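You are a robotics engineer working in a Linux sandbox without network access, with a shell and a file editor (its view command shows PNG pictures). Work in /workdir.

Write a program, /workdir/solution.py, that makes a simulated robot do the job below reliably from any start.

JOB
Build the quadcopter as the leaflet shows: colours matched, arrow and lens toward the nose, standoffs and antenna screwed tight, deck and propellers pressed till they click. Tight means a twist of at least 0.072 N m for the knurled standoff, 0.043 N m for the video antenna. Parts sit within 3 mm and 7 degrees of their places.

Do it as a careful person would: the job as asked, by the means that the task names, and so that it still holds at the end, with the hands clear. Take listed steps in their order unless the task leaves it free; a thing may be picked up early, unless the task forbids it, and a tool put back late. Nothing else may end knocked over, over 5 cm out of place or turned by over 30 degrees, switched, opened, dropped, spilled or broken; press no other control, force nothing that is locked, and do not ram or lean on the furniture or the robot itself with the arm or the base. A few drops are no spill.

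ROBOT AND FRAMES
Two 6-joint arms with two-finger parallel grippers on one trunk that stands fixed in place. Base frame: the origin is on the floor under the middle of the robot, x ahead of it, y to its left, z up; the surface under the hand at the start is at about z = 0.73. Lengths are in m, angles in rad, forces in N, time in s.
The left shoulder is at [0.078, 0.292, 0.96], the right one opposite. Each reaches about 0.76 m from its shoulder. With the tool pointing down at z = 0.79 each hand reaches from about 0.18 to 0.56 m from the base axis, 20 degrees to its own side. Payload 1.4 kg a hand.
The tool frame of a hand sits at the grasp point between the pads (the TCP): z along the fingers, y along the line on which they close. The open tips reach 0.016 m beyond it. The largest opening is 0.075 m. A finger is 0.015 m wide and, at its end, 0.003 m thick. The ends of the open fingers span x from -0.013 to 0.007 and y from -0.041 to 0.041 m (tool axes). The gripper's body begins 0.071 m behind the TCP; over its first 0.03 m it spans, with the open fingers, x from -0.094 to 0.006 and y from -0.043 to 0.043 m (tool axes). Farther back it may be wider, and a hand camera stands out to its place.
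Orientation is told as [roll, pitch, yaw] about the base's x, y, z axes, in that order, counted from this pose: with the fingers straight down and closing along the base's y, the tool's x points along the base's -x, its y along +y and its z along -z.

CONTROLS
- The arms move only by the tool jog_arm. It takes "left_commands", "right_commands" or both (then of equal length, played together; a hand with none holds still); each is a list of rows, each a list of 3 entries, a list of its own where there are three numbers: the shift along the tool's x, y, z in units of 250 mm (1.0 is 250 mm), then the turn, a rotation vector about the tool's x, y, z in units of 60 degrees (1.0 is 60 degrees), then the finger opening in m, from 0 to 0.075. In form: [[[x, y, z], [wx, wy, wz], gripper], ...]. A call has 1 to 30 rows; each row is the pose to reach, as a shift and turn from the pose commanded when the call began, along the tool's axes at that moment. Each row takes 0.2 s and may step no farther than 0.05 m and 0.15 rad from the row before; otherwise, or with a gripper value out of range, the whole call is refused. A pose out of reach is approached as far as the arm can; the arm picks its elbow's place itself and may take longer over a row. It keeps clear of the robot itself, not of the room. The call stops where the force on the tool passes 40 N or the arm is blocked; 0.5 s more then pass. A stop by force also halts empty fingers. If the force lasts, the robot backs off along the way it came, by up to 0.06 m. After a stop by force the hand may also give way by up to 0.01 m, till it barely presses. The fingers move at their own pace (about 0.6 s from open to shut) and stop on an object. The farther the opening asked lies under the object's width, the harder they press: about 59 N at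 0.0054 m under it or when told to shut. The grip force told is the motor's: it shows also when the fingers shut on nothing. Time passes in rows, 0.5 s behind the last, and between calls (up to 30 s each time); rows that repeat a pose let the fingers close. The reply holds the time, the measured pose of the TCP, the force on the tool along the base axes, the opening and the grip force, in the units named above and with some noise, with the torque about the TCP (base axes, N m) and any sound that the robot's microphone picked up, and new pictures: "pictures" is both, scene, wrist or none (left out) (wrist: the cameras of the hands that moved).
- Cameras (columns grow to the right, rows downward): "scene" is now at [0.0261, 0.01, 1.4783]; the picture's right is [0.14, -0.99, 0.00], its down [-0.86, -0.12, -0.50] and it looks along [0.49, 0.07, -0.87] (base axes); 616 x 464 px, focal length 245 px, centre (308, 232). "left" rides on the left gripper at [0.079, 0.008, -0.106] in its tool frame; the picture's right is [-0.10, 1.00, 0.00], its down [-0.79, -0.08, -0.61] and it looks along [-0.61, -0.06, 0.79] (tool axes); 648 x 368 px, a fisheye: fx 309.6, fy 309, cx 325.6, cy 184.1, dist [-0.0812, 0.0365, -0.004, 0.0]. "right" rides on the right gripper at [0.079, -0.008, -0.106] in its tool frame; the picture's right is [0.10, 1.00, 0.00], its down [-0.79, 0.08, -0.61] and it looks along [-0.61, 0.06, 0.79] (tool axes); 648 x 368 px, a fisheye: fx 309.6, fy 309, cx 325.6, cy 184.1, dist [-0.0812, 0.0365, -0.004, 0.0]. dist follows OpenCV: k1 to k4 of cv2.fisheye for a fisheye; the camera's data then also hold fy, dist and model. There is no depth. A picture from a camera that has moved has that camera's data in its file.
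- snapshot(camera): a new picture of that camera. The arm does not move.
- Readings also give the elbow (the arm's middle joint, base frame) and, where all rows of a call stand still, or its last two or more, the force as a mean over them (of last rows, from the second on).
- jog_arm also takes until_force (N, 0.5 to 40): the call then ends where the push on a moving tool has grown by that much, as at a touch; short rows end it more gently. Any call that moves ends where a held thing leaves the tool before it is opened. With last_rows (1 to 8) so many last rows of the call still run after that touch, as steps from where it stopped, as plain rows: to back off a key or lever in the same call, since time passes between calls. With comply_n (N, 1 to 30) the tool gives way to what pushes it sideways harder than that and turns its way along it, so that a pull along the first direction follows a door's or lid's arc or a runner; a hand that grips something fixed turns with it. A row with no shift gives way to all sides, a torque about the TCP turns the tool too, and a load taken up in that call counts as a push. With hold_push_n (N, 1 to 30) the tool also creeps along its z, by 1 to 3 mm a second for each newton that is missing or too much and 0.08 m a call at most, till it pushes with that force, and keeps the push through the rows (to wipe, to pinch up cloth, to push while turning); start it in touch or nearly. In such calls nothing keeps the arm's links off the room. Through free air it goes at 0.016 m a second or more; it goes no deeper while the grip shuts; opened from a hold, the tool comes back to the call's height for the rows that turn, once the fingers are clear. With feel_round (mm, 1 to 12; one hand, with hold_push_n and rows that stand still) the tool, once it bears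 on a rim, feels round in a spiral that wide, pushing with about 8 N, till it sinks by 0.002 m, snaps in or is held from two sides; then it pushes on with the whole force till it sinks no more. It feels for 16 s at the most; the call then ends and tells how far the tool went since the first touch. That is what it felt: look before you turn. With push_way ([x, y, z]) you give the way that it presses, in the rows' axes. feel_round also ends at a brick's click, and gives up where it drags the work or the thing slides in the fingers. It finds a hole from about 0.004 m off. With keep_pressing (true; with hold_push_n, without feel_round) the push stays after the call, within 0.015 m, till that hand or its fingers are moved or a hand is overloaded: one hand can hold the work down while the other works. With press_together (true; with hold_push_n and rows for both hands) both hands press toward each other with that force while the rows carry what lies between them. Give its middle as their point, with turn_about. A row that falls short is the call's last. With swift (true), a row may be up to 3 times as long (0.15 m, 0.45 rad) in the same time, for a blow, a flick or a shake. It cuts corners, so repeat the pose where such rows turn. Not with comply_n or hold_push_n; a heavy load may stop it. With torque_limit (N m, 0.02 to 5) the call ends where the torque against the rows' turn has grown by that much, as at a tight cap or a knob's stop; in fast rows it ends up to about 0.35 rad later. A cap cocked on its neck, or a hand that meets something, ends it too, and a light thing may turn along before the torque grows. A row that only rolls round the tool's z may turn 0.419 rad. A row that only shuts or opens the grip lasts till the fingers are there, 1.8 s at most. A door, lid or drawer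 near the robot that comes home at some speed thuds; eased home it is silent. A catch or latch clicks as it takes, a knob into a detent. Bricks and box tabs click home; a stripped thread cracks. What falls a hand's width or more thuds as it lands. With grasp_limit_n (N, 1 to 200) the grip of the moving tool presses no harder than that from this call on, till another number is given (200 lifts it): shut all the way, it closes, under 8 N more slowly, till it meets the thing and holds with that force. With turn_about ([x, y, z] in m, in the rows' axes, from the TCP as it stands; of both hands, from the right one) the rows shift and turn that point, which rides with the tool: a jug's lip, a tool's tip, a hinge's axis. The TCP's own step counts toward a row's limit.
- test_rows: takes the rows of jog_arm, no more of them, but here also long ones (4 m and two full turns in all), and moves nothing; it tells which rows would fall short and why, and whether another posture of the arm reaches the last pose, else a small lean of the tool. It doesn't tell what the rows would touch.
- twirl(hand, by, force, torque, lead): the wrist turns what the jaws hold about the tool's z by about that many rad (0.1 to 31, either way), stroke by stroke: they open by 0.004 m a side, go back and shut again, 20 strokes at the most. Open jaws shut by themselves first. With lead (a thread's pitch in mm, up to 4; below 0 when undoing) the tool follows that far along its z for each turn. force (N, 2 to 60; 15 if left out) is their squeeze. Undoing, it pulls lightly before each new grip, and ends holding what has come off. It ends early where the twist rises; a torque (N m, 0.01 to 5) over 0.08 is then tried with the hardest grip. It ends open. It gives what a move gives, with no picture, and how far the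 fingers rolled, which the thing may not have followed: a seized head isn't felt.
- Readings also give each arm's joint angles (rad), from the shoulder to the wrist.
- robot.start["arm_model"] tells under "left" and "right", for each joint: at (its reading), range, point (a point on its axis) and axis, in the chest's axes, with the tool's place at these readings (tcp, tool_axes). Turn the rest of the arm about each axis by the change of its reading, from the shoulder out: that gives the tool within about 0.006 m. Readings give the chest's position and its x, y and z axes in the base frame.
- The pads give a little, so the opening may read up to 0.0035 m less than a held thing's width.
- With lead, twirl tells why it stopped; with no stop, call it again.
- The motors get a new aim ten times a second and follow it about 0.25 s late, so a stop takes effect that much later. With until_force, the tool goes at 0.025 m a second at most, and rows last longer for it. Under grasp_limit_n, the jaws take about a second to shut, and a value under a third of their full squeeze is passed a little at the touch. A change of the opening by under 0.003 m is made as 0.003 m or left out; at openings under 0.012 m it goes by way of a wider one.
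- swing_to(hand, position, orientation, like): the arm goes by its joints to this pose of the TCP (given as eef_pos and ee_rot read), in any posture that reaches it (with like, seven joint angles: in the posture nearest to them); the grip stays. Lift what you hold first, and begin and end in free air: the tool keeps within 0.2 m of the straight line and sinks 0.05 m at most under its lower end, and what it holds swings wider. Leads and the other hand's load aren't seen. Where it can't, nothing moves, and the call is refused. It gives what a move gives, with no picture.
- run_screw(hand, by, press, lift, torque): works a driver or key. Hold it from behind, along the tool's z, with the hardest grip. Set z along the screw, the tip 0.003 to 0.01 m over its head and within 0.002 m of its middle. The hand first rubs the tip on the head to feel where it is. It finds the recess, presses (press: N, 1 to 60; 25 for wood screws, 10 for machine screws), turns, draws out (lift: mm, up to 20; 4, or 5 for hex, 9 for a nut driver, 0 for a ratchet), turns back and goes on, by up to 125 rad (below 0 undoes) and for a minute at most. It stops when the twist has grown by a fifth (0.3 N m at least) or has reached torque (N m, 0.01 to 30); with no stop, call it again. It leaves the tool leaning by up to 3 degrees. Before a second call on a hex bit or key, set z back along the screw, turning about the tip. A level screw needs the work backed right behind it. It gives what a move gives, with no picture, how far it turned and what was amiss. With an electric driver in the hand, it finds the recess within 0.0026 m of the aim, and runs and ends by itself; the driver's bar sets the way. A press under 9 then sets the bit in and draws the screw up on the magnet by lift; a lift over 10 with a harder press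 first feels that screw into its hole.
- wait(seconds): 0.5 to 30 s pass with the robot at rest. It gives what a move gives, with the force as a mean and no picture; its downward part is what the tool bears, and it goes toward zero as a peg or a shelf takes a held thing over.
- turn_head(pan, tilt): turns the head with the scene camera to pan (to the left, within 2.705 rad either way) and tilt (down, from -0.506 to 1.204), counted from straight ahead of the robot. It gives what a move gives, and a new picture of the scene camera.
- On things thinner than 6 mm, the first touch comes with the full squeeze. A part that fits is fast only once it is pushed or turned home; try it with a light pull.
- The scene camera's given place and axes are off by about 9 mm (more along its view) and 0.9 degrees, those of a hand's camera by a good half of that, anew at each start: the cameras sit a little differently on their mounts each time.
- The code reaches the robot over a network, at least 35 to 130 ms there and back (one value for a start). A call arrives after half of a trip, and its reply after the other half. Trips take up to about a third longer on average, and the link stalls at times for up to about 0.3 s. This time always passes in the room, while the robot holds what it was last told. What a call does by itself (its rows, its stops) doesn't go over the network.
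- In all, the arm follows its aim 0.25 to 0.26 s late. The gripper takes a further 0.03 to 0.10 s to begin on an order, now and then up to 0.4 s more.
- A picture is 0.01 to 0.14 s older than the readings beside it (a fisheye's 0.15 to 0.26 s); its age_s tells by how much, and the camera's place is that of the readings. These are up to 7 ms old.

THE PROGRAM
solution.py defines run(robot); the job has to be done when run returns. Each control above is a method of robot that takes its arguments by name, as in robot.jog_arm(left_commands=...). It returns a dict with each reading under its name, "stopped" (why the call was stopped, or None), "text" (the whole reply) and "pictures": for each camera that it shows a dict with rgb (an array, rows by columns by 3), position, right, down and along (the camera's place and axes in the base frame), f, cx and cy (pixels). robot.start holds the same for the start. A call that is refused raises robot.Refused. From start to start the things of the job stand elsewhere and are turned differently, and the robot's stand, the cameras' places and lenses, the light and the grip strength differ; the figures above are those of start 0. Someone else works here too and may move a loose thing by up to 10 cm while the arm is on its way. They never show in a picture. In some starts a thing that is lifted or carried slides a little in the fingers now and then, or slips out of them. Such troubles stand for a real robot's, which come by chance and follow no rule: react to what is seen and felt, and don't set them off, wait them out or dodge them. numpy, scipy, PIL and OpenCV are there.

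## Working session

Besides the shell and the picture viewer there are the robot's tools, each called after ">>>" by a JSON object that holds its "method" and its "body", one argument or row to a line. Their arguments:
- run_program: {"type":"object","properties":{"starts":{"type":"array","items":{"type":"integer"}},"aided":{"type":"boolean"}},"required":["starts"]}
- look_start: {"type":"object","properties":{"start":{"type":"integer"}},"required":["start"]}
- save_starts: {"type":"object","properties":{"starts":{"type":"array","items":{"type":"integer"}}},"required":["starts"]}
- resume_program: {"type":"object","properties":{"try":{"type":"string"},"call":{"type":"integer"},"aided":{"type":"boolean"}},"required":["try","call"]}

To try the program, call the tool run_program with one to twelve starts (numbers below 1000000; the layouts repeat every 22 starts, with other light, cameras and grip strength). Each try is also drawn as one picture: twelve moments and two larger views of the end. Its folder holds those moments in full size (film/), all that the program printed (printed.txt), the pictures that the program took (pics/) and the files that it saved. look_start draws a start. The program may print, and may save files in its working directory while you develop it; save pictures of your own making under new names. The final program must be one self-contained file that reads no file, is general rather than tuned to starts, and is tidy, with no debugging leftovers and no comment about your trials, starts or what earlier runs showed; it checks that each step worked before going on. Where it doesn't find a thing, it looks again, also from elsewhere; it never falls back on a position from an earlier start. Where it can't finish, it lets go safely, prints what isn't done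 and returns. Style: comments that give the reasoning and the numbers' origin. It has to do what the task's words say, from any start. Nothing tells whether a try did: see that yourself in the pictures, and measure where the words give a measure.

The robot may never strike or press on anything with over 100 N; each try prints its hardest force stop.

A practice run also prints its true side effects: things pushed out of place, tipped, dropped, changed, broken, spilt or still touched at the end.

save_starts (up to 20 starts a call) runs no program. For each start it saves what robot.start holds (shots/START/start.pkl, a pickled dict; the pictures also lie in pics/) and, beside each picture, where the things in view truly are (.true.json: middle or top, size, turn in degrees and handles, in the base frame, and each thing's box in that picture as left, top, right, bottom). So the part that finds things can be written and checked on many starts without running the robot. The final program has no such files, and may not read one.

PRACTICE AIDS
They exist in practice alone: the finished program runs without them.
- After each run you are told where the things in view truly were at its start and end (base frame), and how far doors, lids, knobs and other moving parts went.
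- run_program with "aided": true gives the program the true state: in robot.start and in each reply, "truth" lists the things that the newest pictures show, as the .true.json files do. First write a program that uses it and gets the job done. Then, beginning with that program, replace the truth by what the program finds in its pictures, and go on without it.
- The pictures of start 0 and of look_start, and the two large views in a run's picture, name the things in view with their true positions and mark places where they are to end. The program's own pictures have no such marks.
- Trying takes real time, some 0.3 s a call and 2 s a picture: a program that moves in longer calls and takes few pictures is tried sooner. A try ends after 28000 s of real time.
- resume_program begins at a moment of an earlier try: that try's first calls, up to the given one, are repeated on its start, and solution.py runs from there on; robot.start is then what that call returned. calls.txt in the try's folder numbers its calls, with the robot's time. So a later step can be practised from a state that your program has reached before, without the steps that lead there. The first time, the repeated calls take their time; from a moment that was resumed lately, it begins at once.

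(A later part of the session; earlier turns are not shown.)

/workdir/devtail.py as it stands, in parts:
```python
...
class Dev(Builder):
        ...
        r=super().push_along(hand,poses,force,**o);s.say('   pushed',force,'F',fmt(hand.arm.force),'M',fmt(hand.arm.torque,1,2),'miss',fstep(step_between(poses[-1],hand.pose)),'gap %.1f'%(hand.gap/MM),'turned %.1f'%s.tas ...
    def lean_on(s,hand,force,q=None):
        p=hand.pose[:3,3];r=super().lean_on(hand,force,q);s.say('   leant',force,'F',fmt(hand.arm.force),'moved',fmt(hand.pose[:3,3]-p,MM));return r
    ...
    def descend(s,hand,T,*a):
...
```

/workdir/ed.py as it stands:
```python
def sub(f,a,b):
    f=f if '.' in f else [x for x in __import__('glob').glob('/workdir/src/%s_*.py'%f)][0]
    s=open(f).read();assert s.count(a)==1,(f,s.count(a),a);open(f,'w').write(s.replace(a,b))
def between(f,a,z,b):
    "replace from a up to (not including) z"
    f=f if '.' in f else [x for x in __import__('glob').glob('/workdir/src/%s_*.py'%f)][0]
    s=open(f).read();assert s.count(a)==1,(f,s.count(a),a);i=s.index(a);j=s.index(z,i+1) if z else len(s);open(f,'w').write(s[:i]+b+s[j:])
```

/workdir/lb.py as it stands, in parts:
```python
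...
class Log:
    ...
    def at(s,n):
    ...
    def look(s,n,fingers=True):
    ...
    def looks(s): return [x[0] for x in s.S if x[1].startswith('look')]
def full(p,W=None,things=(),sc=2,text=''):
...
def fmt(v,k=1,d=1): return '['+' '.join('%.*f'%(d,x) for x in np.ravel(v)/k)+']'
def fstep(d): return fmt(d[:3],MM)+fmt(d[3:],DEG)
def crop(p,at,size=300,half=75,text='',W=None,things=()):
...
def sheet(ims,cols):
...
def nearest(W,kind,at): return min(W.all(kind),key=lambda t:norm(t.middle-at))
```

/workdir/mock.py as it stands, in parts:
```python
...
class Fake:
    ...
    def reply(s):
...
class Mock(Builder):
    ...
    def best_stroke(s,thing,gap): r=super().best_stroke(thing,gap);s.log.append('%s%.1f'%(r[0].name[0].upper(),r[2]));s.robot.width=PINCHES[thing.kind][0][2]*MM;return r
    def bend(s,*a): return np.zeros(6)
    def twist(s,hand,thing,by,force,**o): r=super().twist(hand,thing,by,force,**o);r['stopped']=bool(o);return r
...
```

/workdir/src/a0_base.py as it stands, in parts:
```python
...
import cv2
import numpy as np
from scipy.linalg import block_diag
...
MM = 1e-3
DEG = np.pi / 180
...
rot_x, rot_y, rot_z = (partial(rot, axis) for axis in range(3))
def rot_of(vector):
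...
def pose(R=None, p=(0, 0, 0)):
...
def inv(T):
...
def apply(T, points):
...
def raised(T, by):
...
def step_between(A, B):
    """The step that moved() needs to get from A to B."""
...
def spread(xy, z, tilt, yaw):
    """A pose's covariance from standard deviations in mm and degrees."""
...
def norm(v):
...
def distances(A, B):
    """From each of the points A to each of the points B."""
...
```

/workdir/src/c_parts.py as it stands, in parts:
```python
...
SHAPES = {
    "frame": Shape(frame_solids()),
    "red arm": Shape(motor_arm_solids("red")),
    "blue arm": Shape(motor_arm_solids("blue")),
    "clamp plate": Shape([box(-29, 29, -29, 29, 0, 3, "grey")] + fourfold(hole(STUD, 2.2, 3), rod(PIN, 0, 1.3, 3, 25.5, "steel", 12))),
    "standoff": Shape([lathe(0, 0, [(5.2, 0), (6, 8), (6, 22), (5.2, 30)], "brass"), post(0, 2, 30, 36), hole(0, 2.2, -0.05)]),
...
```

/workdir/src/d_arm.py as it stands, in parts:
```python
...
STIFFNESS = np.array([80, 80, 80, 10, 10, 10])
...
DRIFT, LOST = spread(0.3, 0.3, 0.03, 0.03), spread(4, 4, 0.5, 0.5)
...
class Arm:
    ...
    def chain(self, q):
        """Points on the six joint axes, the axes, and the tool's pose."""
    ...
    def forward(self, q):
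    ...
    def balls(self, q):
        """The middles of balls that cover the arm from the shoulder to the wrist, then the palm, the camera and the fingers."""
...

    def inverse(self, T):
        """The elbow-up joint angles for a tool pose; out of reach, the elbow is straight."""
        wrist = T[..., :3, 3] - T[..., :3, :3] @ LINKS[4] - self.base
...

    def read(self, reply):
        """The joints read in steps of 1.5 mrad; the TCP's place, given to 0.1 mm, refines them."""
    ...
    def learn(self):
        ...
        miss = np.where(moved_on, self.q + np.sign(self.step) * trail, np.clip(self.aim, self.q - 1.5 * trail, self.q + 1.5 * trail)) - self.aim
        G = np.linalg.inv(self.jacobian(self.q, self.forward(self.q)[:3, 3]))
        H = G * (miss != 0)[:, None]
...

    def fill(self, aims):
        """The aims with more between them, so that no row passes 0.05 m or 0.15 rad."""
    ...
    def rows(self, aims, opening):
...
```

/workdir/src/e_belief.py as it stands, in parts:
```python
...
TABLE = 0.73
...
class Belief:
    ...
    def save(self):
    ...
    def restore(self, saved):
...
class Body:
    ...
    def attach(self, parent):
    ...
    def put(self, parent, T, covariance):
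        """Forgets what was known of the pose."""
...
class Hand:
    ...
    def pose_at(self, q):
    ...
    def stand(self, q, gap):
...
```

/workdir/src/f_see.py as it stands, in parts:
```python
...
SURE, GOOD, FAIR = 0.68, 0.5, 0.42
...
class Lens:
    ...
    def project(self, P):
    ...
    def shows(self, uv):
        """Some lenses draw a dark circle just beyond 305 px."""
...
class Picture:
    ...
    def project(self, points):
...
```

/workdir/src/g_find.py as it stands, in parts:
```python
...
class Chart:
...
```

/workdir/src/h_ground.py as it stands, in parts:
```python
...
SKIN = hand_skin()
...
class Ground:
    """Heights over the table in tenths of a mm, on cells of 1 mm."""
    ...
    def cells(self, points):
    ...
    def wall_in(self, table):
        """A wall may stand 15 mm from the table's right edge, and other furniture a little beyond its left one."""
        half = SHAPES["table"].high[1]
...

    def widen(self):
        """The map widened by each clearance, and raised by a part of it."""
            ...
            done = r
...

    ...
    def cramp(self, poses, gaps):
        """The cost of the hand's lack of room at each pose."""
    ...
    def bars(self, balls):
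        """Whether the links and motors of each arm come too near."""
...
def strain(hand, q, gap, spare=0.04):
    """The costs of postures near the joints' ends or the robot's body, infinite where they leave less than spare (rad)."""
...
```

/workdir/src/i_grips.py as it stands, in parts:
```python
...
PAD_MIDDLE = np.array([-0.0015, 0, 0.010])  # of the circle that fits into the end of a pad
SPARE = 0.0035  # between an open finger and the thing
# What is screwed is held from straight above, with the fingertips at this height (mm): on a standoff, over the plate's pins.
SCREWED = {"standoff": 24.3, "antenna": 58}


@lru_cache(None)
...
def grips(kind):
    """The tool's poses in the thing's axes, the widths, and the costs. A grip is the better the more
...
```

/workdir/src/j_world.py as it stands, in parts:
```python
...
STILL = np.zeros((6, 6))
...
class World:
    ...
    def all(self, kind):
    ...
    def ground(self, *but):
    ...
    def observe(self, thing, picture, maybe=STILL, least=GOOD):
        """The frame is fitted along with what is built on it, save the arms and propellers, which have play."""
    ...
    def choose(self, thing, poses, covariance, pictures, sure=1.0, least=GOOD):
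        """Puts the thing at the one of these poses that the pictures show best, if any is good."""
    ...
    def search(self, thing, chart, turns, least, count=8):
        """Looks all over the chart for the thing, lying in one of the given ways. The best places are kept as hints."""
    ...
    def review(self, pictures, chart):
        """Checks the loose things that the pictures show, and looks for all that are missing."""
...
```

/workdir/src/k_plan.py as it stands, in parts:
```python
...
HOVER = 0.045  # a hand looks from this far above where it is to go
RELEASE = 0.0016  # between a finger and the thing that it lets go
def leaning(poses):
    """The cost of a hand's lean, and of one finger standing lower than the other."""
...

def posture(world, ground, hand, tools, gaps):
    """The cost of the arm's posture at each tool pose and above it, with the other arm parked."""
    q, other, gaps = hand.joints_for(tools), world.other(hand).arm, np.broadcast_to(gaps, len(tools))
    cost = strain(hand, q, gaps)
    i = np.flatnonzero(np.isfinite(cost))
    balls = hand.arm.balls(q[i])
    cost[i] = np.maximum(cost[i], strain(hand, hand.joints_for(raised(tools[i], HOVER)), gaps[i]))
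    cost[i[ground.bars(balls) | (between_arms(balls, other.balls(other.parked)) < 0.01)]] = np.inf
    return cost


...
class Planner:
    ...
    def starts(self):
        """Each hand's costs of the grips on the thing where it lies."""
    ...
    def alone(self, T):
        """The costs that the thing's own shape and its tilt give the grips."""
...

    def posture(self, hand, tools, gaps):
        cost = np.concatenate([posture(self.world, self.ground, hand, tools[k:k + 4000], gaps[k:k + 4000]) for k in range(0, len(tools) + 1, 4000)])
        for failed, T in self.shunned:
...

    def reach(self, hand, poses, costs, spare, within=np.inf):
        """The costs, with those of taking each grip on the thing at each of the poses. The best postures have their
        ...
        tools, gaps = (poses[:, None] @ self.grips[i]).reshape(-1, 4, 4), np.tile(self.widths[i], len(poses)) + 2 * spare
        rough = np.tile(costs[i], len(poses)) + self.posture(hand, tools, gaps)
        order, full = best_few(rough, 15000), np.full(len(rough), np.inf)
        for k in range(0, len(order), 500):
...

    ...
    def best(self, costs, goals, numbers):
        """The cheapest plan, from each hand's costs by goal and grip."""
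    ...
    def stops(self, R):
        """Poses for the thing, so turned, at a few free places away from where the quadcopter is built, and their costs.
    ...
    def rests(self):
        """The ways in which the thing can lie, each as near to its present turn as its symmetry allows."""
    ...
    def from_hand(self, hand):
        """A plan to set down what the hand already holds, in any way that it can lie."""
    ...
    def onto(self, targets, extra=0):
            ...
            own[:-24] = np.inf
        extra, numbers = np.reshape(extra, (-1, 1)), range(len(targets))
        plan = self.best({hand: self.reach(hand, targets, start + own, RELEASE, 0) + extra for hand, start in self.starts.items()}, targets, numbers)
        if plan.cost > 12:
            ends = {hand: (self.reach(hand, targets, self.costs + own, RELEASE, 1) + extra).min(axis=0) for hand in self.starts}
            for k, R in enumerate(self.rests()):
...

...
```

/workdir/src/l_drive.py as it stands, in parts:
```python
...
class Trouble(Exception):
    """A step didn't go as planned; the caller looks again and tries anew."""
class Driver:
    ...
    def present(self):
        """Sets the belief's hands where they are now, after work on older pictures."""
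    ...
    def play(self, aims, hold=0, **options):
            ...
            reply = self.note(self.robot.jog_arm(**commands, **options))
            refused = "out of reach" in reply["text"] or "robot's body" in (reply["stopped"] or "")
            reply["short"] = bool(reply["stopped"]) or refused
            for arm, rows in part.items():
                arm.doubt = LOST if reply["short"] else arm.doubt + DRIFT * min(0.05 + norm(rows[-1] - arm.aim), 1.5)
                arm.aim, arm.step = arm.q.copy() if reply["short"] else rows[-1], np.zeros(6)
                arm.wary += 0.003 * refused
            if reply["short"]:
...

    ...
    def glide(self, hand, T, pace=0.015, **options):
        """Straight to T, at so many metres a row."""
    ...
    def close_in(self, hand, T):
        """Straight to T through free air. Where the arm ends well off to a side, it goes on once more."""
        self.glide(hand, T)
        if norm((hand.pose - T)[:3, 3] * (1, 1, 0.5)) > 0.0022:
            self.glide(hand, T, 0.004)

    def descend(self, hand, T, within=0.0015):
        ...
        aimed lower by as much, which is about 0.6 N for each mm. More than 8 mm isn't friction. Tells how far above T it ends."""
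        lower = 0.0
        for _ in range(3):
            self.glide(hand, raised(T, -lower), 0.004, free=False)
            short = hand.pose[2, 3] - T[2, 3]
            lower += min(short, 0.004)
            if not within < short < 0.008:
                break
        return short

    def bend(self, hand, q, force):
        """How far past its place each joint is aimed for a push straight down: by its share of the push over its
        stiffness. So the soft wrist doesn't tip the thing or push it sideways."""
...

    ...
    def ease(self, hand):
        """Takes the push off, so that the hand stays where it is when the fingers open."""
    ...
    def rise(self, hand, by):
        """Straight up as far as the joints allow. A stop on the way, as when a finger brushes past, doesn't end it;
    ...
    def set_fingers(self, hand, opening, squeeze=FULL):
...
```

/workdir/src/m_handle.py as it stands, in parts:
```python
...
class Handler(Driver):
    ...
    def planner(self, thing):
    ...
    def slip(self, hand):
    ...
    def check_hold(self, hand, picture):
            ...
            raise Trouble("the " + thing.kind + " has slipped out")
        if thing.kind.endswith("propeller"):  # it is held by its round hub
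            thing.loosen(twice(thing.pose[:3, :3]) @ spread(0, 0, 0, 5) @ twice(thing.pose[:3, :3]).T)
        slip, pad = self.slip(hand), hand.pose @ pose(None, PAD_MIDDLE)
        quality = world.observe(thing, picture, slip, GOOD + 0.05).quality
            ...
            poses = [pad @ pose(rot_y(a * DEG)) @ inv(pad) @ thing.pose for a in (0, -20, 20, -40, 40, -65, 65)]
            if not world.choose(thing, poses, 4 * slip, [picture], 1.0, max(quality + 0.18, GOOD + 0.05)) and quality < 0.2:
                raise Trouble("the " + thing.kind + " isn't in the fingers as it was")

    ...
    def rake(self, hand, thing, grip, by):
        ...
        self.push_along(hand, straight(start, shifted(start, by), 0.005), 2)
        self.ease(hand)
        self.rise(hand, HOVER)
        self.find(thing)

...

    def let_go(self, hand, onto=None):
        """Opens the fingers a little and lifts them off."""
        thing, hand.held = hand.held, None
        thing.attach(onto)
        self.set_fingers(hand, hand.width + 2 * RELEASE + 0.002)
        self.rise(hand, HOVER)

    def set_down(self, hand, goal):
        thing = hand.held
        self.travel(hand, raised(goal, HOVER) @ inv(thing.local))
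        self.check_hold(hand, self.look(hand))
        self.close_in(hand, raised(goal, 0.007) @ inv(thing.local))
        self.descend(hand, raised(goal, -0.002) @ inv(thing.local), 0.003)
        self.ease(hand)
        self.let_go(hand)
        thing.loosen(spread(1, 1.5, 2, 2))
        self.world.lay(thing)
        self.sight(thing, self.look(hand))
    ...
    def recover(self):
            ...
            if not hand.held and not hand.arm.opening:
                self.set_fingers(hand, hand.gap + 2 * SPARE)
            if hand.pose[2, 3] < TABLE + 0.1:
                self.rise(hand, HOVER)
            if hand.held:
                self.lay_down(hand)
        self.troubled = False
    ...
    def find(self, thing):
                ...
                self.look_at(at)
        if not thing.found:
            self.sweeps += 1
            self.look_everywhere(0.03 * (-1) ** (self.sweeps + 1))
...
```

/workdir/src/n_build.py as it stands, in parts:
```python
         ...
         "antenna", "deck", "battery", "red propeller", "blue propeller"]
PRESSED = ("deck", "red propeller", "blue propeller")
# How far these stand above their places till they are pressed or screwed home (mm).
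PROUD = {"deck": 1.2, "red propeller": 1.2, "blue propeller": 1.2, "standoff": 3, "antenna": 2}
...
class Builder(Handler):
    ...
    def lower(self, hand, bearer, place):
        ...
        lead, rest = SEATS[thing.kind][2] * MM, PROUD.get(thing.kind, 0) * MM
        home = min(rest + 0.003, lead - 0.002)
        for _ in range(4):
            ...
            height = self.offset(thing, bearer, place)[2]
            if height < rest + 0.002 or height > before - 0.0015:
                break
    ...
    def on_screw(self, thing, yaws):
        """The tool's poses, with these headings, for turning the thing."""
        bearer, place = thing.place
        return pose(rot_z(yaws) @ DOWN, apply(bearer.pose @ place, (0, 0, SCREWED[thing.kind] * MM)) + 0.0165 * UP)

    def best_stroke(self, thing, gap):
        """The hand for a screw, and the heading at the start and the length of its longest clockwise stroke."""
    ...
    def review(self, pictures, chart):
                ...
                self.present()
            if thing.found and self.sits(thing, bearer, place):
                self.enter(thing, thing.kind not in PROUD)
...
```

```bash
cd /workdir; head -30 src/a0_base.py; cat > e1.py <<'EOF'
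from ed import *
# bench
between('h','''        """A wall may stand 15 mm''','''    def widen''','''        """A wall may stand 15 mm from the table's right edge, and as near its left one a bench, 45 mm higher, with things on it."""
        half = SHAPES["table"].high[1]
        self.fill(np.s_[:, :self.cells(table - half - 0.012)[1]], 2.0)
        for beyond, height in ((0.01, 0.048), (0.06, 0.08), (0.13, 0.15)):
            self.fill(np.s_[:, self.cells(table + half + beyond)[1]:], TABLE + height)

''')
# aim after a refusal, learning from big misses
sub('l','''            refused = "out of reach" in reply["text"] or "robot's body" in (reply["stopped"] or "")
''','''            fell_short = re.search(r"out of reach.*?row (\\d+)", reply["text"])
            refused = bool(fell_short) or "robot's body" in (reply["stopped"] or "")
''')
sub('l','''                arm.aim, arm.step = arm.q.copy() if reply["short"] else rows[-1], np.zeros(6)
''','''                if fell_short and not reply["stopped"] and norm(arm.force) > 6:  # it goes on pushing as in the row before
                    arm.aim = ([arm.aim] + rows)[min(int(fell_short[1]), len(rows)) - 1]
                else:
                    arm.aim = arm.q.copy() if reply["short"] else rows[-1]
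                arm.step = np.zeros(6)
''')
sub('d','''        G = np.linalg.inv(self.jacobian''','''        if np.abs(miss).max() > 0.02 and norm(self.force) < 6:  # far more than friction explains
            self.doubt = 25 * LOST
        G = np.linalg.inv(self.jacobian''')
# pushes
sub('d','''    def inverse(self, T):''','''    def bend(self, q, point, force):
        """How far past its place each joint is aimed for a push straight down at that point of the tool: by its share
        of the push over its stiffness. So the soft wrist doesn't tip what it holds or push it sideways."""
        points, axes, T = self.chain(q)
        levers = (T @ np.r_[point, 1])[..., None, :3] - points
        return force * (levers[..., 0] * axes[..., 1] - levers[..., 1] * axes[..., 0]) / STIFFNESS

    def inverse(self, T):''')
between('l','''        """How far past its place each joint''','''    def lean_on''','''        return hand.arm.bend(q, PAD_MIDDLE if hand.held is None else apply(hand.held.local, hand.held.shape.middle), force)

''')
sub('k','''def posture(world, ground, hand, tools, gaps):
    """The cost of the arm's posture at each tool pose and above it, with the other arm parked."""''','''def posture(world, ground, hand, tools, gaps, push=0):
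    """The cost of the arm's posture at each tool pose and above it, with the other arm parked. For a push (N)
    the arm is aimed well past its place, and the robot must allow that posture too."""''')
sub('k','''    cost[i[ground.bars(balls)''','''    if push:
        cost[i] += np.minimum(strain(hand, q[i] + hand.arm.bend(q[i], PAD_MIDDLE, push), gaps[i], -0.05), 10) / 2
    cost[i[ground.bars(balls)''')
sub('k','''    def posture(self, hand, tools, gaps):
        cost = np.concatenate([posture(self.world, self.ground, hand, tools[k:k + 4000], gaps[k:k + 4000]) for k in range(0, len(tools) + 1, 4000)])''',
'''    def posture(self, hand, tools, gaps, push=0):
        cost = np.concatenate([posture(self.world, self.ground, hand, tools[k:k + 4000], gaps[k:k + 4000], push)
                               for k in range(0, len(tools) + 1, 4000)])''')
sub('k','''spare, within=np.inf):''','''spare, within=np.inf, push=0):''')
sub('k','''self.posture(hand, tools, gaps)
        order''','''self.posture(hand, tools, gaps, push)
        order''')
sub('k','''        extra, numbers = np.reshape(extra, (-1, 1)), range(len(targets))
        plan = self.best({hand: self.reach(hand, targets, start + own, RELEASE, 0) + extra for hand, start in self.starts.items()}, targets, numbers)''',
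'''        extra, push = np.reshape(extra, (-1, 1)), 22 * (self.thing.kind in PRESSED)
        direct = {hand: self.reach(hand, targets, start + own, RELEASE, 0, push) + extra for hand, start in self.starts.items()}
        plan = self.best(direct, targets, range(len(targets)))''')
sub('k','''RELEASE, 1) + extra)''','''RELEASE, 1, push) + extra)''')
sub('n','''PRESSED = ("deck", "red propeller", "blue propeller")
''','')
sub('i','''SCREWED = {"standoff": 24.3, "antenna": 58}
''','''SCREWED = {"standoff": 24.3, "antenna": 58}
PRESSED = ("deck", "red propeller", "blue propeller")
''')
# descend / close_in
between('l','''        lower = 0.0
        for _ in range(3):''','''    def bend''','''        lower = 0.0
        for _ in range(3):
            self.glide(hand, raised(T, -lower), 0.004, free=False)
            short = hand.pose[2, 3] - T[2, 3]
            if -0.0028 < short < within or short > 0.008:
                break
            lower += min(short, 0.004) if short > 0 else short / 2
        return short

''')
sub('l','''        self.glide(hand, T)
        if norm((hand.pose - T)''','''        self.glide(hand, T)
        if norm(hand.arm.force) > 10 and norm((hand.pose - T)[:3, 3]) > 0.008:
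            raise Trouble("something is in the hand's way")
        if norm((hand.pose - T)''')
sub('m','''        self.close_in(hand, raised(goal, 0.007) @ inv(thing.local))
        self.descend(hand, raised(goal, -0.002) @ inv(thing.local), 0.003)
        self.ease(hand)
''','''        self.shunned.append((thing, hand, goal @ inv(thing.local)))
        self.close_in(hand, raised(goal, 0.007) @ inv(thing.local))
        if self.descend(hand, raised(goal, -0.002) @ inv(thing.local), 0.003) > 0.012:
            raise Trouble("the " + thing.kind + " doesn't get down to the table")
        self.shunned.pop()
''')
sub('m','''0.003)
            self.ease(hand)
        if hand.held:''','''0.003)
        if hand.held:''')
between('m','''    def let_go(''','''    def set_down''','''    def let_go(self, hand, onto=None):
        """Takes the push off, opens the fingers a little and lifts them off."""
        thing, hand.held = hand.held, None
        thing.attach(onto)
        self.ease(hand)
        self.open_up(hand, hand.width + 2 * RELEASE + 0.002)
        self.rise(hand, HOVER)

    def open_up(self, hand, opening):
        """Fingers that have slid down over the walls of a pocket hold on to these; then they open farther."""
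        for _ in range(3):
            self.set_fingers(hand, opening)
            if hand.gap < opening + 0.0004 or hand.arm.squeeze < 2:
                break
            opening = hand.gap + 0.004

''')
sub('m','''                self.set_fingers(hand, hand.gap + 2 * SPARE)''','''                self.open_up(hand, hand.gap + 2 * SPARE)''')
# propeller spin in the fingers
sub('m','''            if not world.choose(thing, poses, 4 * slip''','''            if thing.kind.endswith("propeller"):
                poses += [thing.pose @ pose(rot_z(a * DEG)) for a in (-10, 10, -20, 20, -32, 32, -45, 45)]
            if not world.choose(thing, poses, 4 * slip''')
# home, plate heading, seat hypothesis
sub('n','''home = min(rest + 0.003, lead - 0.002)''','''home = min(rest + 0.003, (rest + lead) / 2 - 0.0006)''')
sub('n','''if height < rest + 0.002 or''','''if height < home - 0.001 or''')
sub('n','''        bearer, place = thing.place
        spin = yaw_of''','''        bearer, place = thing.place
        if thing.kind == "clamp plate":  # it is the same in each quarter turn, and must pass the frame's heading on to the boards
            place = pose(None, place[:3, 3])
        spin = yaw_of''')
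between('n','''            if not thing.found:
                thing.found = bool(self.world.choose''','''            if thing.found and self.sits''','''            turns = np.arange(0, np.pi, 0.2) if thing.kind.endswith("propeller") else [0]
            poses = [raised(bearer.pose @ place @ pose(rot_z(a)), PROUD.get(thing.kind, 0) * MM) for a in turns]
            quality = self.world.choose(thing, poses, spread(1.5, 3, 3, 5), pictures, 1.0, max(GOOD, thing.quality * thing.found))
            if quality:
                thing.found, thing.quality = True, quality
            self.present()
''')
sub('a0','import numpy','import numpy') 
EOF
./py e1.py; grep -n "^import\|^from" src/a0_base.py
```

```text
from contextlib import suppress
from functools import cached_property, lru_cache, partial

import cv2
import numpy as np
from scipy.linalg import block_diag
from scipy.spatial import ConvexHull
from scipy.spatial.transform import Rotation

MM = 1e-3
DEG = np.pi / 180
UP = np.array([0.0, 0.0, 1.0])


# ---------------------------------------------------------------------------
# Poses are 4 x 4 matrices, in metres. Most functions also take stacks of them.
# ---------------------------------------------------------------------------

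def rot(axis, a):
    R, i, j = np.zeros(np.shape(a) + (3, 3)), (axis + 1) % 3, (axis + 2) % 3
    R[..., axis, axis] = 1
    R[..., i, i] = R[..., j, j] = np.cos(a)
    R[..., j, i], R[..., i, j] = np.sin(a), -np.sin(a)
    return R


rot_x, rot_y, rot_z = (partial(rot, axis) for axis in range(3))


def rot_of(vector):
1:from contextlib import suppress
2:from functools import cached_property, lru_cache, partial
4:import cv2
5:import numpy as np
6:from scipy.linalg import block_diag
7:from scipy.spatial import ConvexHull
8:from scipy.spatial.transform import Rotation
```

```bash
cd /workdir; sed -i '1i import re' src/a0_base.py; cat > e2.py <<'EOF'
exec(open('lb.py').read())
L=Log('019_66')
class R:
    start=L.C[min(L.C)][2]
B=Builder(R);B.world=L.W;B.hands=L.W.hands
for n in (971,992):
    W,h,p=L.look(n);t=h.held;T=t.pose
    try: B.check_hold(h,p);print('ok',fstep(step_between(T,t.pose)))
    except Trouble as e: print(e)
    pl=B.planner(t);plan=pl.from_hand(h);print(n,plan.cost,plan.goal)
    R_=pl.rests()[0];st,aw=pl.stops(R_);own=pl.alone(st[0]);print(len(st),own,leaning(st[0]@pl.grips),fmt(apply(pl.grips[0],(0,0,.016)),MM))
    tools=st@pl.grips[0];print(np.sort(pl.posture(h,tools,np.full(len(tools),.016)))[:5],np.sort(pl.ground.cramp(tools,.016))[:5])
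pics=[]
for n in [n for n in L.looks() if n>997][:3]: W,h,p=L.look(n);pics.append(p)
W=L.at(1006);B.task=[t for t in W.all('blue propeller') if not t.built][0];print(B.task.quality,B.task.middle)
t0=time.time();B.review(pics,Chart(pics,np.array([.3,-.14]),np.array([.75,.3])));print(B.task.built,B.task.quality,B.task.middle,time.time()-t0)
EOF
./py e2.py
```

```text
the blue propeller isn't in the fingers as it was
971 inf [[-0.56  0.83 -0.01  0.31]
 [-0.83 -0.56 -0.   -0.04]
 [-0.01  0.01  1.    0.73]
 [ 0.    0.    0.    1.  ]]
58 [inf] [0.84] [-0.4 -0.4 6.2]
[0.   0.   0.   0.   0.12] [0.09 0.09 0.09 0.09 0.09]
ok [1.2 -2.4 -2.4][-2.2 -2.4 -19.0]
992 4.552561441079218 [[ 0.   -1.    0.    0.31]
 [ 1.    0.    0.   -0.11]
 [ 0.    0.    1.    0.73]
 [ 0.    0.    0.    1.  ]]
58 [1.17] [0.09] [1.5 -1.5 5.2]
[0. 0. 0. 0. 0.] [0.08 0.08 0.08 0.08 0.08]
0.7085338348399771 [0.55 0.08 0.76]
True 0.8593267457313561 [0.53 0.08 0.78] 1.1490168571472168
```

```bash
cd /workdir; cat > e1.py <<'EOF'
from ed import *
sub('k','''        i = np.flatnonzero(np.isfinite(cost))
        cost[i] += 0.3 * Ground(''','''        i = np.flatnonzero(np.isfinite(cost) & (self.thing.parent not in self.world.hands))
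        cost[i] += 0.3 * Ground(''')
EOF
./py e1.py; cat > e2.py <<'EOF'
exec(open('lb.py').read())
L=Log('019_66')
class R:
    start=L.C[min(L.C)][2]
B=Builder(R);B.world=L.W;B.hands=L.W.hands;ims=[]
for n in (971,):
    W,h,p=L.look(n);t=h.held;T=t.pose;print(B.planner(t).from_hand(h).cost)
    for a in range(-50,51,10):
        b=W.belief.save();t.put(h,T@pose(rot_z(a*DEG)),4*B.slip(h)+spread(0,0,0,5));f=W.observe(t,p,STILL,.2);print(a,'%.2f %.2f %.2f'%(f.quality,f.support,f.paints),fstep(step_between(T,t.pose)))
        if f.quality>.35: ims.append(crop(p,apply(h.pose,(0,0,.02)),440,100,str(a),W,[t]))
        W.belief.restore(b)
sheet(ims,3)
EOF
./py e2.py
```

```text
4.598795374895129
-50 0.18 0.07 0.47 [-0.0 0.0 0.0][0.4 -0.3 -50.0]
-40 0.18 0.07 0.47 [-0.0 0.0 0.0][0.3 -0.2 -40.0]
-30 0.16 0.06 0.46 [-0.0 0.0 0.0][0.3 -0.2 -30.0]
-20 0.18 0.07 0.47 [-0.0 0.0 0.0][0.2 -0.1 -20.0]
-10 0.19 0.07 0.52 [-0.0 0.0 0.0][0.1 -0.1 -10.0]
0 0.17 0.05 0.54 [-0.0 0.0 0.0][-0.0 0.0 0.0]
10 0.53 0.37 0.77 [1.4 0.5 -0.9][-1.6 -0.6 16.0]
20 0.55 0.38 0.81 [1.1 0.4 -0.8][-2.0 0.0 16.7]
30 0.24 0.11 0.55 [-1.0 -0.6 -0.2][-0.5 1.0 29.1]
40 0.31 0.15 0.67 [0.5 0.1 -0.7][-0.6 -0.0 39.2]
50 0.20 0.08 0.51 [0.7 0.3 -0.4][-0.3 -1.1 49.6]
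```

View /workdir/v/a.png

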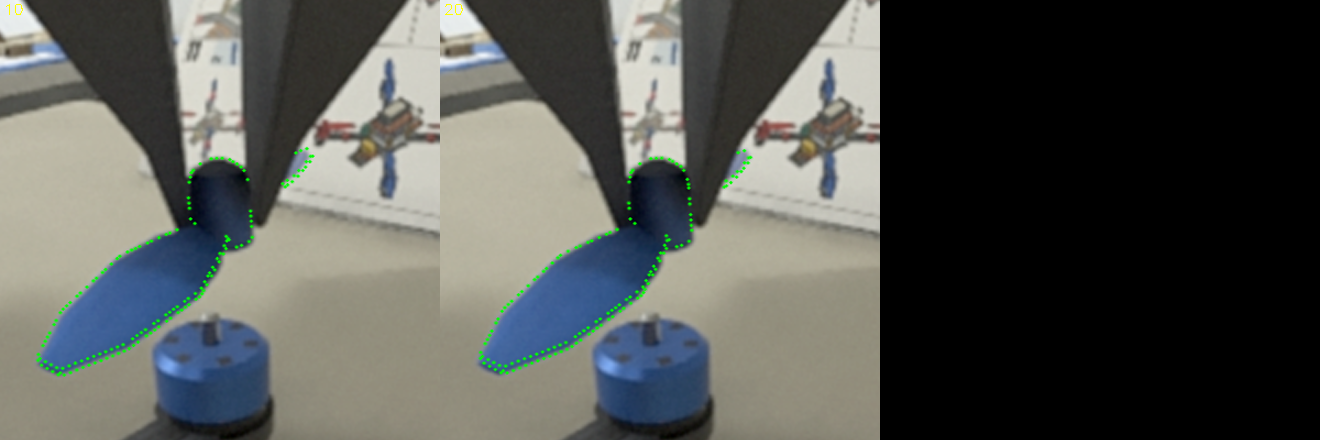

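```bash
cd /workdir; cat > e1.py <<'EOF'
from ed import *
sub('m','max(quality + 0.18, GOOD + 0.05)','max(quality + 0.2, FAIR)')
EOF
./py e1.py; (./py mock.py 46 > o1.txt 2>&1 &); ./lq 019_91 765 840 130 | grep -v "fit receiver q0.[0-4].*0.0 0.0 0.0"; ./lq 019_91 893 935 130;  cat > e2.py <<'EOF'
exec(open('lb.py').read())
L=Log('019_91');ims=[]
for n in (812,821,901):
    W,h,p=L.look(n);t=W.all('receiver' if n<850 else 'antenna')[0];ims.append(crop(p,t.middle,440,90,str(n),W,[t]))
L=Log('019_68')
for n in (412,624):
    W,h,p=L.look(n);t=nearest(W,'standoff',h.pose[:3,3]);ims.append(crop(p,t.middle,440,130,str(n),W,[t]))
sheet(ims,3)
EOF
./py e2.py
```

```text
765 descended 1 [-0.3 0.8 -0.4] F [0.7 0.2 1.5]
766 gripped, gap 35.1 of 36.0
769 fit flight controller q0.72 n248 [-0.3 0.1 -0.1][-0.2 -0.2 0.0]
769 fit frame q0.65 n933 [2.2 -1.5 0.3][0.0 -0.1 -0.1]
769 fit clamp plate q0.63 n123 [-0.1 -0.1 0.1][0.0 -0.3 -0.1]
769 off seat [2.5 4.0 35.6][0.3 0.3 -0.0]
771 at [-0.4 0.3 6.8] F [-1.5 1.8 0.8]
772 at [0.4 0.7 0.6] F [2.0 -1.7 5.6]
772 lowered True
776 fit frame q0.60 n783 SHIFT [-1.8 1.1 0.2][-0.1 -0.0 -0.1]
776 fit clamp plate q0.66 n131 [-0.1 -0.0 0.1][-0.1 -0.1 -0.2]
776 frame at [371.5 -46.0 730.0] -89.0
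776 fit flight controller q0.79 n211 [0.4 -0.3 -0.1][0.2 0.0 0.1]
776 sits True [-0.0 0.4 0.6][-0.2 0.2 -0.3]
776 fit flight controller q0.79 n209 [-0.2 0.3 -0.2][0.2 0.1 0.3]
776 STEP receiver cpu 135
780 fit receiver q0.94 n63 [-0.6 1.3 1.6][-0.1 1.1 -0.7]
780 SLIDE receiver [769 -398 740] by [-85 85 0] right lean 57 roll 57
785 descended 3 [4.1 4.5 2.1] F [0.7 0.6 0.5]
786 leant 2 F [-3.9 0.0 2.4] moved [0.8 2.9 -1.8]
787 pushed 2 F [0.5 -2.4 1.3] M [0.00 0.00 0.04] miss [1.2 -3.9 3.0][-0.4 -0.4 -0.9] gap 12.1 turned 0.0
789 look_at [685 -313 740]
796 missing []
796 slid [-78 72 -0]
796 plan receiver [692 -326 739] right lean 38 cost 4.9 to 0 [317 -47 744] pad [5.5 0.0 19.4] w 16
798 fit receiver q0.90 n56 [1.2 1.6 0.4][0.0 0.0 0.1]
801 descended 1 [0.3 1.0 -0.3] F [-5.6 -0.6 1.6]
802 gripped, gap 14.8 of 16.0
807 fit receiver q0.53 n45 [0.0 0.0 0.0][0.0 0.0 0.0]
807 fit receiver q0.52 n44 [-0.9 -0.0 0.3][-0.1 -0.0 0.1]
807 fit frame q0.49 n1307 [0.9 2.2 -0.2][-0.0 -0.0 0.2]
807 fit frame q0.49 n1307 [0.0 0.0 0.0][0.0 0.0 0.0]
807 off seat [-1.6 2.1 26.2][-0.1 0.1 0.3]
809 at [1.5 3.1 7.9] F [-1.4 -0.1 3.0]
812 at [1.8 1.6 7.8] F [-0.8 -0.5 5.0]
814 fit frame q0.49 n1270 [-0.1 -0.6 -0.7][0.1 -0.1 0.0]
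814 fit frame q0.49 n1270 [0.0 0.0 0.0][0.0 0.0 0.0]
814 off seat [0.2 1.5 16.1][0.3 -0.5 0.4]
816 at [-0.2 -2.1 3.6] F [0.2 0.0 0.7]
817 at [-0.5 -1.0 0.5] F [-3.1 -2.9 5.0]
817 lowered True
821 fit frame q0.52 n1198 [-0.2 0.8 0.1][-0.1 -0.0 0.0]
821 fit frame q0.51 n1198 [-0.2 0.8 0.1][-0.1 -0.0 -0.0]
821 frame at [370.5 -46.4 730.0] -89.1
821 TROUBLE the receiver isn't where it was
821 STEP receiver cpu 153
822 look_at [316 -48 754]
831 sits False [0.1 0.2 0.1][0.3 0.9 -179.5]
831 missing []
831 plan receiver [316 -48 754] right lean 15 cost 2.4 to 1 [316 -48 744] pad [0.0 0.0 19.4] w 16
833 fit receiver q0.54 n42 [0.3 -0.3 0.5][-0.3 0.3 0.2]
835 descended 1 [1.0 0.8 1.0] F [0.8 0.1 0.6]
836 gripped, gap 14.8 of 16.0
840 fit receiver q0.56 n50 [0.3 0.2 0.1][-0.6 -0.5 -0.0]
840 fit frame q0.58 n1337 [1.0 0.1 -0.0][0.0 0.2 0.2]
840 off seat [1.1 -0.0 30.3][0.7 0.3 0.4]
893 at [-0.4 0.2 4.4] F [0.8 1.1 0.8]
894 at [-0.9 -0.5 0.1] F [-0.5 0.3 3.1]
894 lowered True
898 fit frame q0.73 n613 [0.6 -0.5 -0.1][0.1 0.1 0.1]
898 frame at [370.6 -47.7 730.1] -89.4
898 fit nose camera q0.84 n74 [-0.4 -0.2 -0.2][0.3 -0.0 0.1]
898 sits True [-0.3 -0.5 0.1][-0.5 0.1 0.1]
898 fit nose camera q0.84 n74 [0.1 -0.3 0.1][-0.0 -0.0 0.1]
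898 STEP antenna cpu 171
898 plan antenna [580 -423 768] right lean 23 cost 9.0 to None [350 80 730] pad [0.0 0.0 62.1] w 15
901 fit antenna q0.22 n82 [0.0 0.0 0.0][0.0 0.0 0.0]
901 fit antenna q0.21 n86 [0.0 0.0 0.0][0.0 0.0 0.0]
901 TROUBLE the antenna isn't where it was
901 STEP antenna cpu 174
901 look_at [580 -423 768]
909 missing []
909 plan antenna [615 -426 740] right lean 31 cost 23.9 to None [369 135 736] pad [-2.3 2.3 62.1] w 15
912 fit antenna q0.82 n101 [-0.5 -0.1 -1.1][0.9 0.5 -1.3]
914 descended 1 [-1.4 0.6 -1.5] F [-2.3 -1.0 1.6]
915 gripped, gap 14.4 of 15.0
919 fit antenna q0.50 n140 [0.0 0.0 0.0][0.0 0.0 0.0]
919 fit antenna q0.52 n139 [1.9 0.1 -3.5][0.1 -1.1 0.0]
919 fit antenna q0.19 n102 [0.0 0.0 0.0][0.0 0.0 0.0]
919 fit antenna q0.13 n40 [0.0 0.0 0.0][0.0 0.0 0.0]
919 fit antenna q0.26 n150 [0.0 0.0 0.0][0.0 0.0 0.0]
919 fit antenna q0.14 n141 [0.0 0.0 0.0][0.0 0.0 0.0]
919 fit antenna q0.22 n151 [0.0 0.0 0.0][0.0 0.0 0.0]
919 fit antenna q0.15 n140 [0.0 0.0 0.0][0.0 0.0 0.0]
922 descended 1 [-1.1 -0.0 1.4] F [-2.6 -2.9 0.9]
926 fit antenna q0.66 n105 [-0.0 0.5 -0.2][0.1 0.2 0.1]
926 plan antenna [359 171 737] left lean 29 cost 12.6 to None [350 80 730] pad [-2.3 2.3 64.0] w 15
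930 fit antenna q0.90 n81 [-1.9 -0.7 0.1][0.1 0.2 0.2]
932 descended 1 [-1.3 0.6 -0.1] F [1.0 0.1 0.9]
933 gripped, gap 14.4 of 15.0
```

View /workdir/v/a.png

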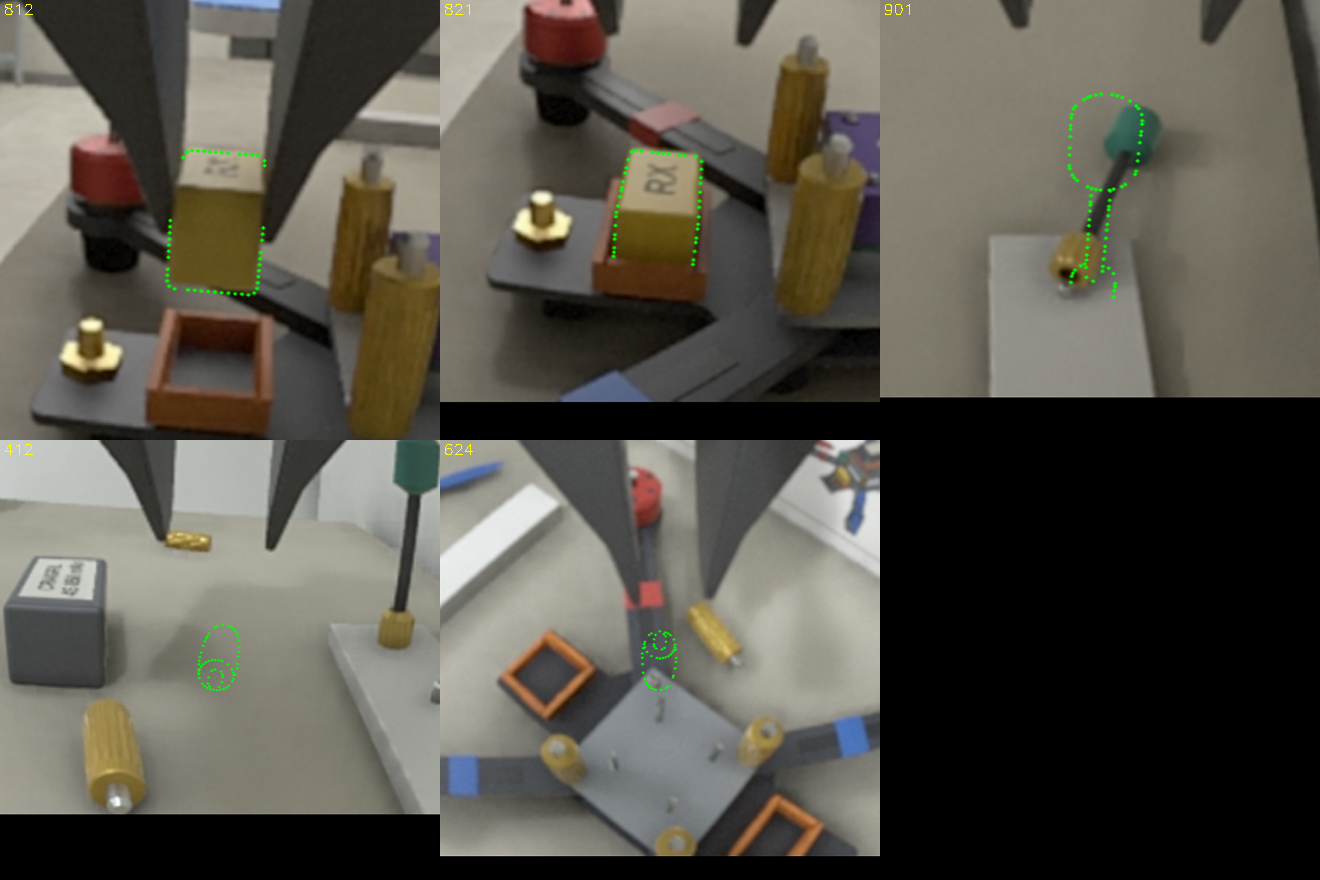

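```bash
cd /workdir; grep "^821" runs/019_start91/log.txt | cut -c1-80; cat > e2.py <<'EOF'
exec(open('lb.py').read())
L=Log('019_91');ims=[]
W=L.at(700);a=W.all('antenna')[0];at=a.middle;T=a.pose;P=apply(T,a.shape.points)
for n in L.looks():
    if n>900: break
    W=L.at(n);h=W.hands[1];
    if norm(h.pose[:2,3]-at[:2])<.25:
        W,h,p=L.look(n,False)
        if p.lens.shows(p.project(at[None]))[0]: ims.append(crop(p,at,220,70,str(n)))
for n in range(20,900):
    c=L.C[n]
    if c[0]=='snapshot': continue
    W=L.at(n) if n%20==0 else W;h=W.hands[1];h.arm.read(c[2]);h.stand(h.arm.q,h.arm.gap)
    S=apply(h.pose,SKIN[:,:3]+np.outer(SKIN[:,3],(0,h.gap/2,0)));d=distances(S,P).min();b=(distances(h.arm.balls(h.q)[4:12],P).min()-.042)
    if min(d,b)<.03: print(n,'skin %.0f balls %.0f'%(d/MM,b/MM),end=' | ')
sheet(ims[-12:],6)
EOF
./py e2.py; cat o1.txt | tail -5
```

```text
821 1642     fit fingers q0.59 n190  [0.0 0.0 0.0][0.0 0.0 0.0]
821 1642     fit frame q0.52 n1198  [-0.2 0.8 0.1][-0.1 -0.0 0.0]
821 1642     fit frame q0.51 n1198  [-0.2 0.8 0.1][-0.1 -0.0 -0.0]
821 1642    frame at [370.5 -46.4 730.0] -89.1
821 1642     fit receiver q0.34 n41  [0.0 0.0 0.0][0.0 0.0 0.0]
821 1642     fit receiver q0.32 n41  [0.0 0.0 0.0][0.0 0.0 0.0]
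821 1642     fit receiver q0.15 n36  [0.0 0.0 0.0][0.0 0.0 0.0]
821 1642     fit receiver q0.11 n42  [0.0 0.0 0.0][0.0 0.0 0.0]
821 1642     fit receiver q0.07 n47  [0.0 0.0 0.0][0.0 0.0 0.0]
821 1642     fit receiver q0.12 n49  [0.0 0.0 0.0][0.0 0.0 0.0]
821 1642     fit receiver q0.13 n34  [0.0 0.0 0.0][0.0 0.0 0.0]
821 1642 TROUBLE the receiver isn't where it was
821 1642 STEP receiver cpu 153
591 skin 16 balls 134 | 592 skin 16 balls 134 | 594 skin 11 balls 104 | 595 skin 11 balls 104 | 596 skin 8 balls 99 | 597 skin 8 balls 98 | 598 skin 11 balls 97 | 599 skin 13 balls 133 | 899 skin 28 balls 173 | 
```

View /workdir/v/a.png

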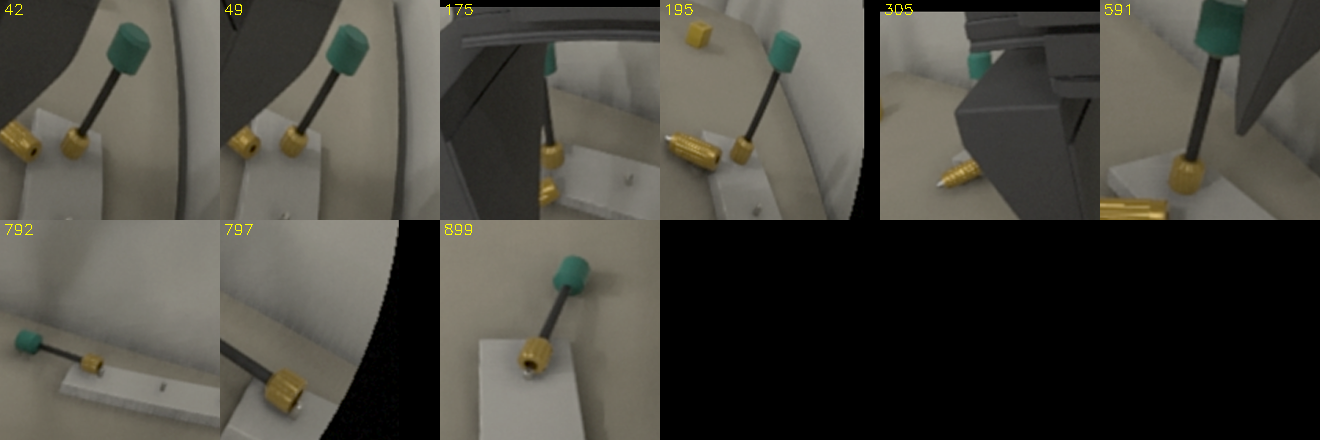

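```bash
cd /workdir; cat > e2.py <<'EOF'
exec(open('lb.py').read())
L=Log('019_91');ims=[]
W=L.at(590);a=W.all('antenna')[0];at=a.middle;T=a.pose;P=apply(T,a.shape.points);prev=None;h=W.hands[1]
for n in range(580,792):
    c=L.C[n]
    if c[0]=='snapshot': continue
    if 'right_commands' in c[1] and prev is not None:
        h.arm.read(prev);A=h.arm.forward(h.arm.q);ds=[]
        for r in c[1]['right_commands']:
            q=h.arm.inverse(A@pose(rot_of(np.array(r[1])*60*DEG),np.array(r[0])*.25));Tt=h.pose_at(q)
            S=apply(Tt,SKIN[:,:3]+np.outer(SKIN[:,3],(0,r[2]/2,0)));D=distances(S,P);i=D.min(1).argmin();ds.append((D.min(),distances(h.arm.balls(q)[4:12],P).min()-.042,SKIN[i,:3],r[2]))
        if min(min(d[:2]) for d in ds)<.04: d=min(ds,key=lambda d:d[0]);print(n,' '.join('%.0f/%.0f'%(d[0]/MM,d[1]/MM) for d in ds),fmt(d[2],MM,0),d[3],c[2]['right_ft_force'])
    prev=c[2]
EOF
./py e2.py; ./lq 019_91 589 602 140 | grep -v "fit"; cat o1.txt | tail -5
```

```text
591 292/351 291/354 295/364 295/364 264/336 232/312 201/287 172/263 145/240 122/216 102/193 85/170 85/170 50/149 16/130 16/130 16/130 [-21 -1 -3] 0.052000000000000005 [-0.1, 0.7, 0.4]
594 14/124 12/115 11/106 11/106 [-36 -1 -23] 0.052000000000000005 [-3.0, -0.3, -1.0]
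595 11/103 11/105 11/105 [-36 -1 -23] 0.052000000000000005 [-1.7, -0.1, 0.6]
596 9/100 9/97 8/95 8/95 [-48 -11 -39] 0.052000000000000005 [-0.9, 0.7, 1.5]
597 9/96 9/95 9/95 [-48 -11 -39] 0.052000000000000005 [-1.0, -0.1, 3.5]
598 22/98 [-48 -11 -39] 0.0 [-1.2, -1.4, 1.8]
599 19/122 17/132 17/142 18/152 [-8 -3 12] 0.0 [-0.5, 0.1, -1.4]
600 21/149 28/167 43/186 43/186 43/186 59/194 81/204 104/217 128/232 153/247 177/264 202/282 226/300 250/319 269/339 289/358 308/378 328/397 348/417 388/457 428/496 466/526 504/540 504/540 504/540 493/535 488/532 488/532 [-8 -3 12] 0.0 [0.7, 0.5, 0.3]
783 60/47 61/45 61/42 60/40 59/37 59/37 [-61 -25 -140] 0.012 [-2.6, 0.0, 1.5]
784 61/39 59/37 58/36 58/36 [-61 -25 -140] 0.012 [0.0, 0.1, 1.4]
785 62/39 60/37 59/36 59/36 [-61 -25 -140] 0.012 [0.7, 0.6, 0.5]
786 58/35 58/33 57/31 56/29 56/29 [-74 -6 -140] 0.012 [-3.9, 0.0, 2.4]
787 64/54 60/53 56/52 53/52 49/52 46/52 43/52 40/52 38/53 36/54 35/55 34/56 34/58 34/59 35/61 36/63 38/66 40/68 41/71 43/73 43/76 44/79 45/82 47/85 48/88 [-94 -44 -101] 0.012 [0.5, -2.4, 1.3]
589 STEP standoff cpu 107
589 plan standoff [565 -384 738] right lean 30 cost 25.2 to None [345 63 736] pad [-3.3 -2.8 18.0] w 36
597 descended 2 [0.7 -2.0 1.3] F [-1.0 -0.1 3.5]
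598 gripped, gap 34.3 of 36.0
```

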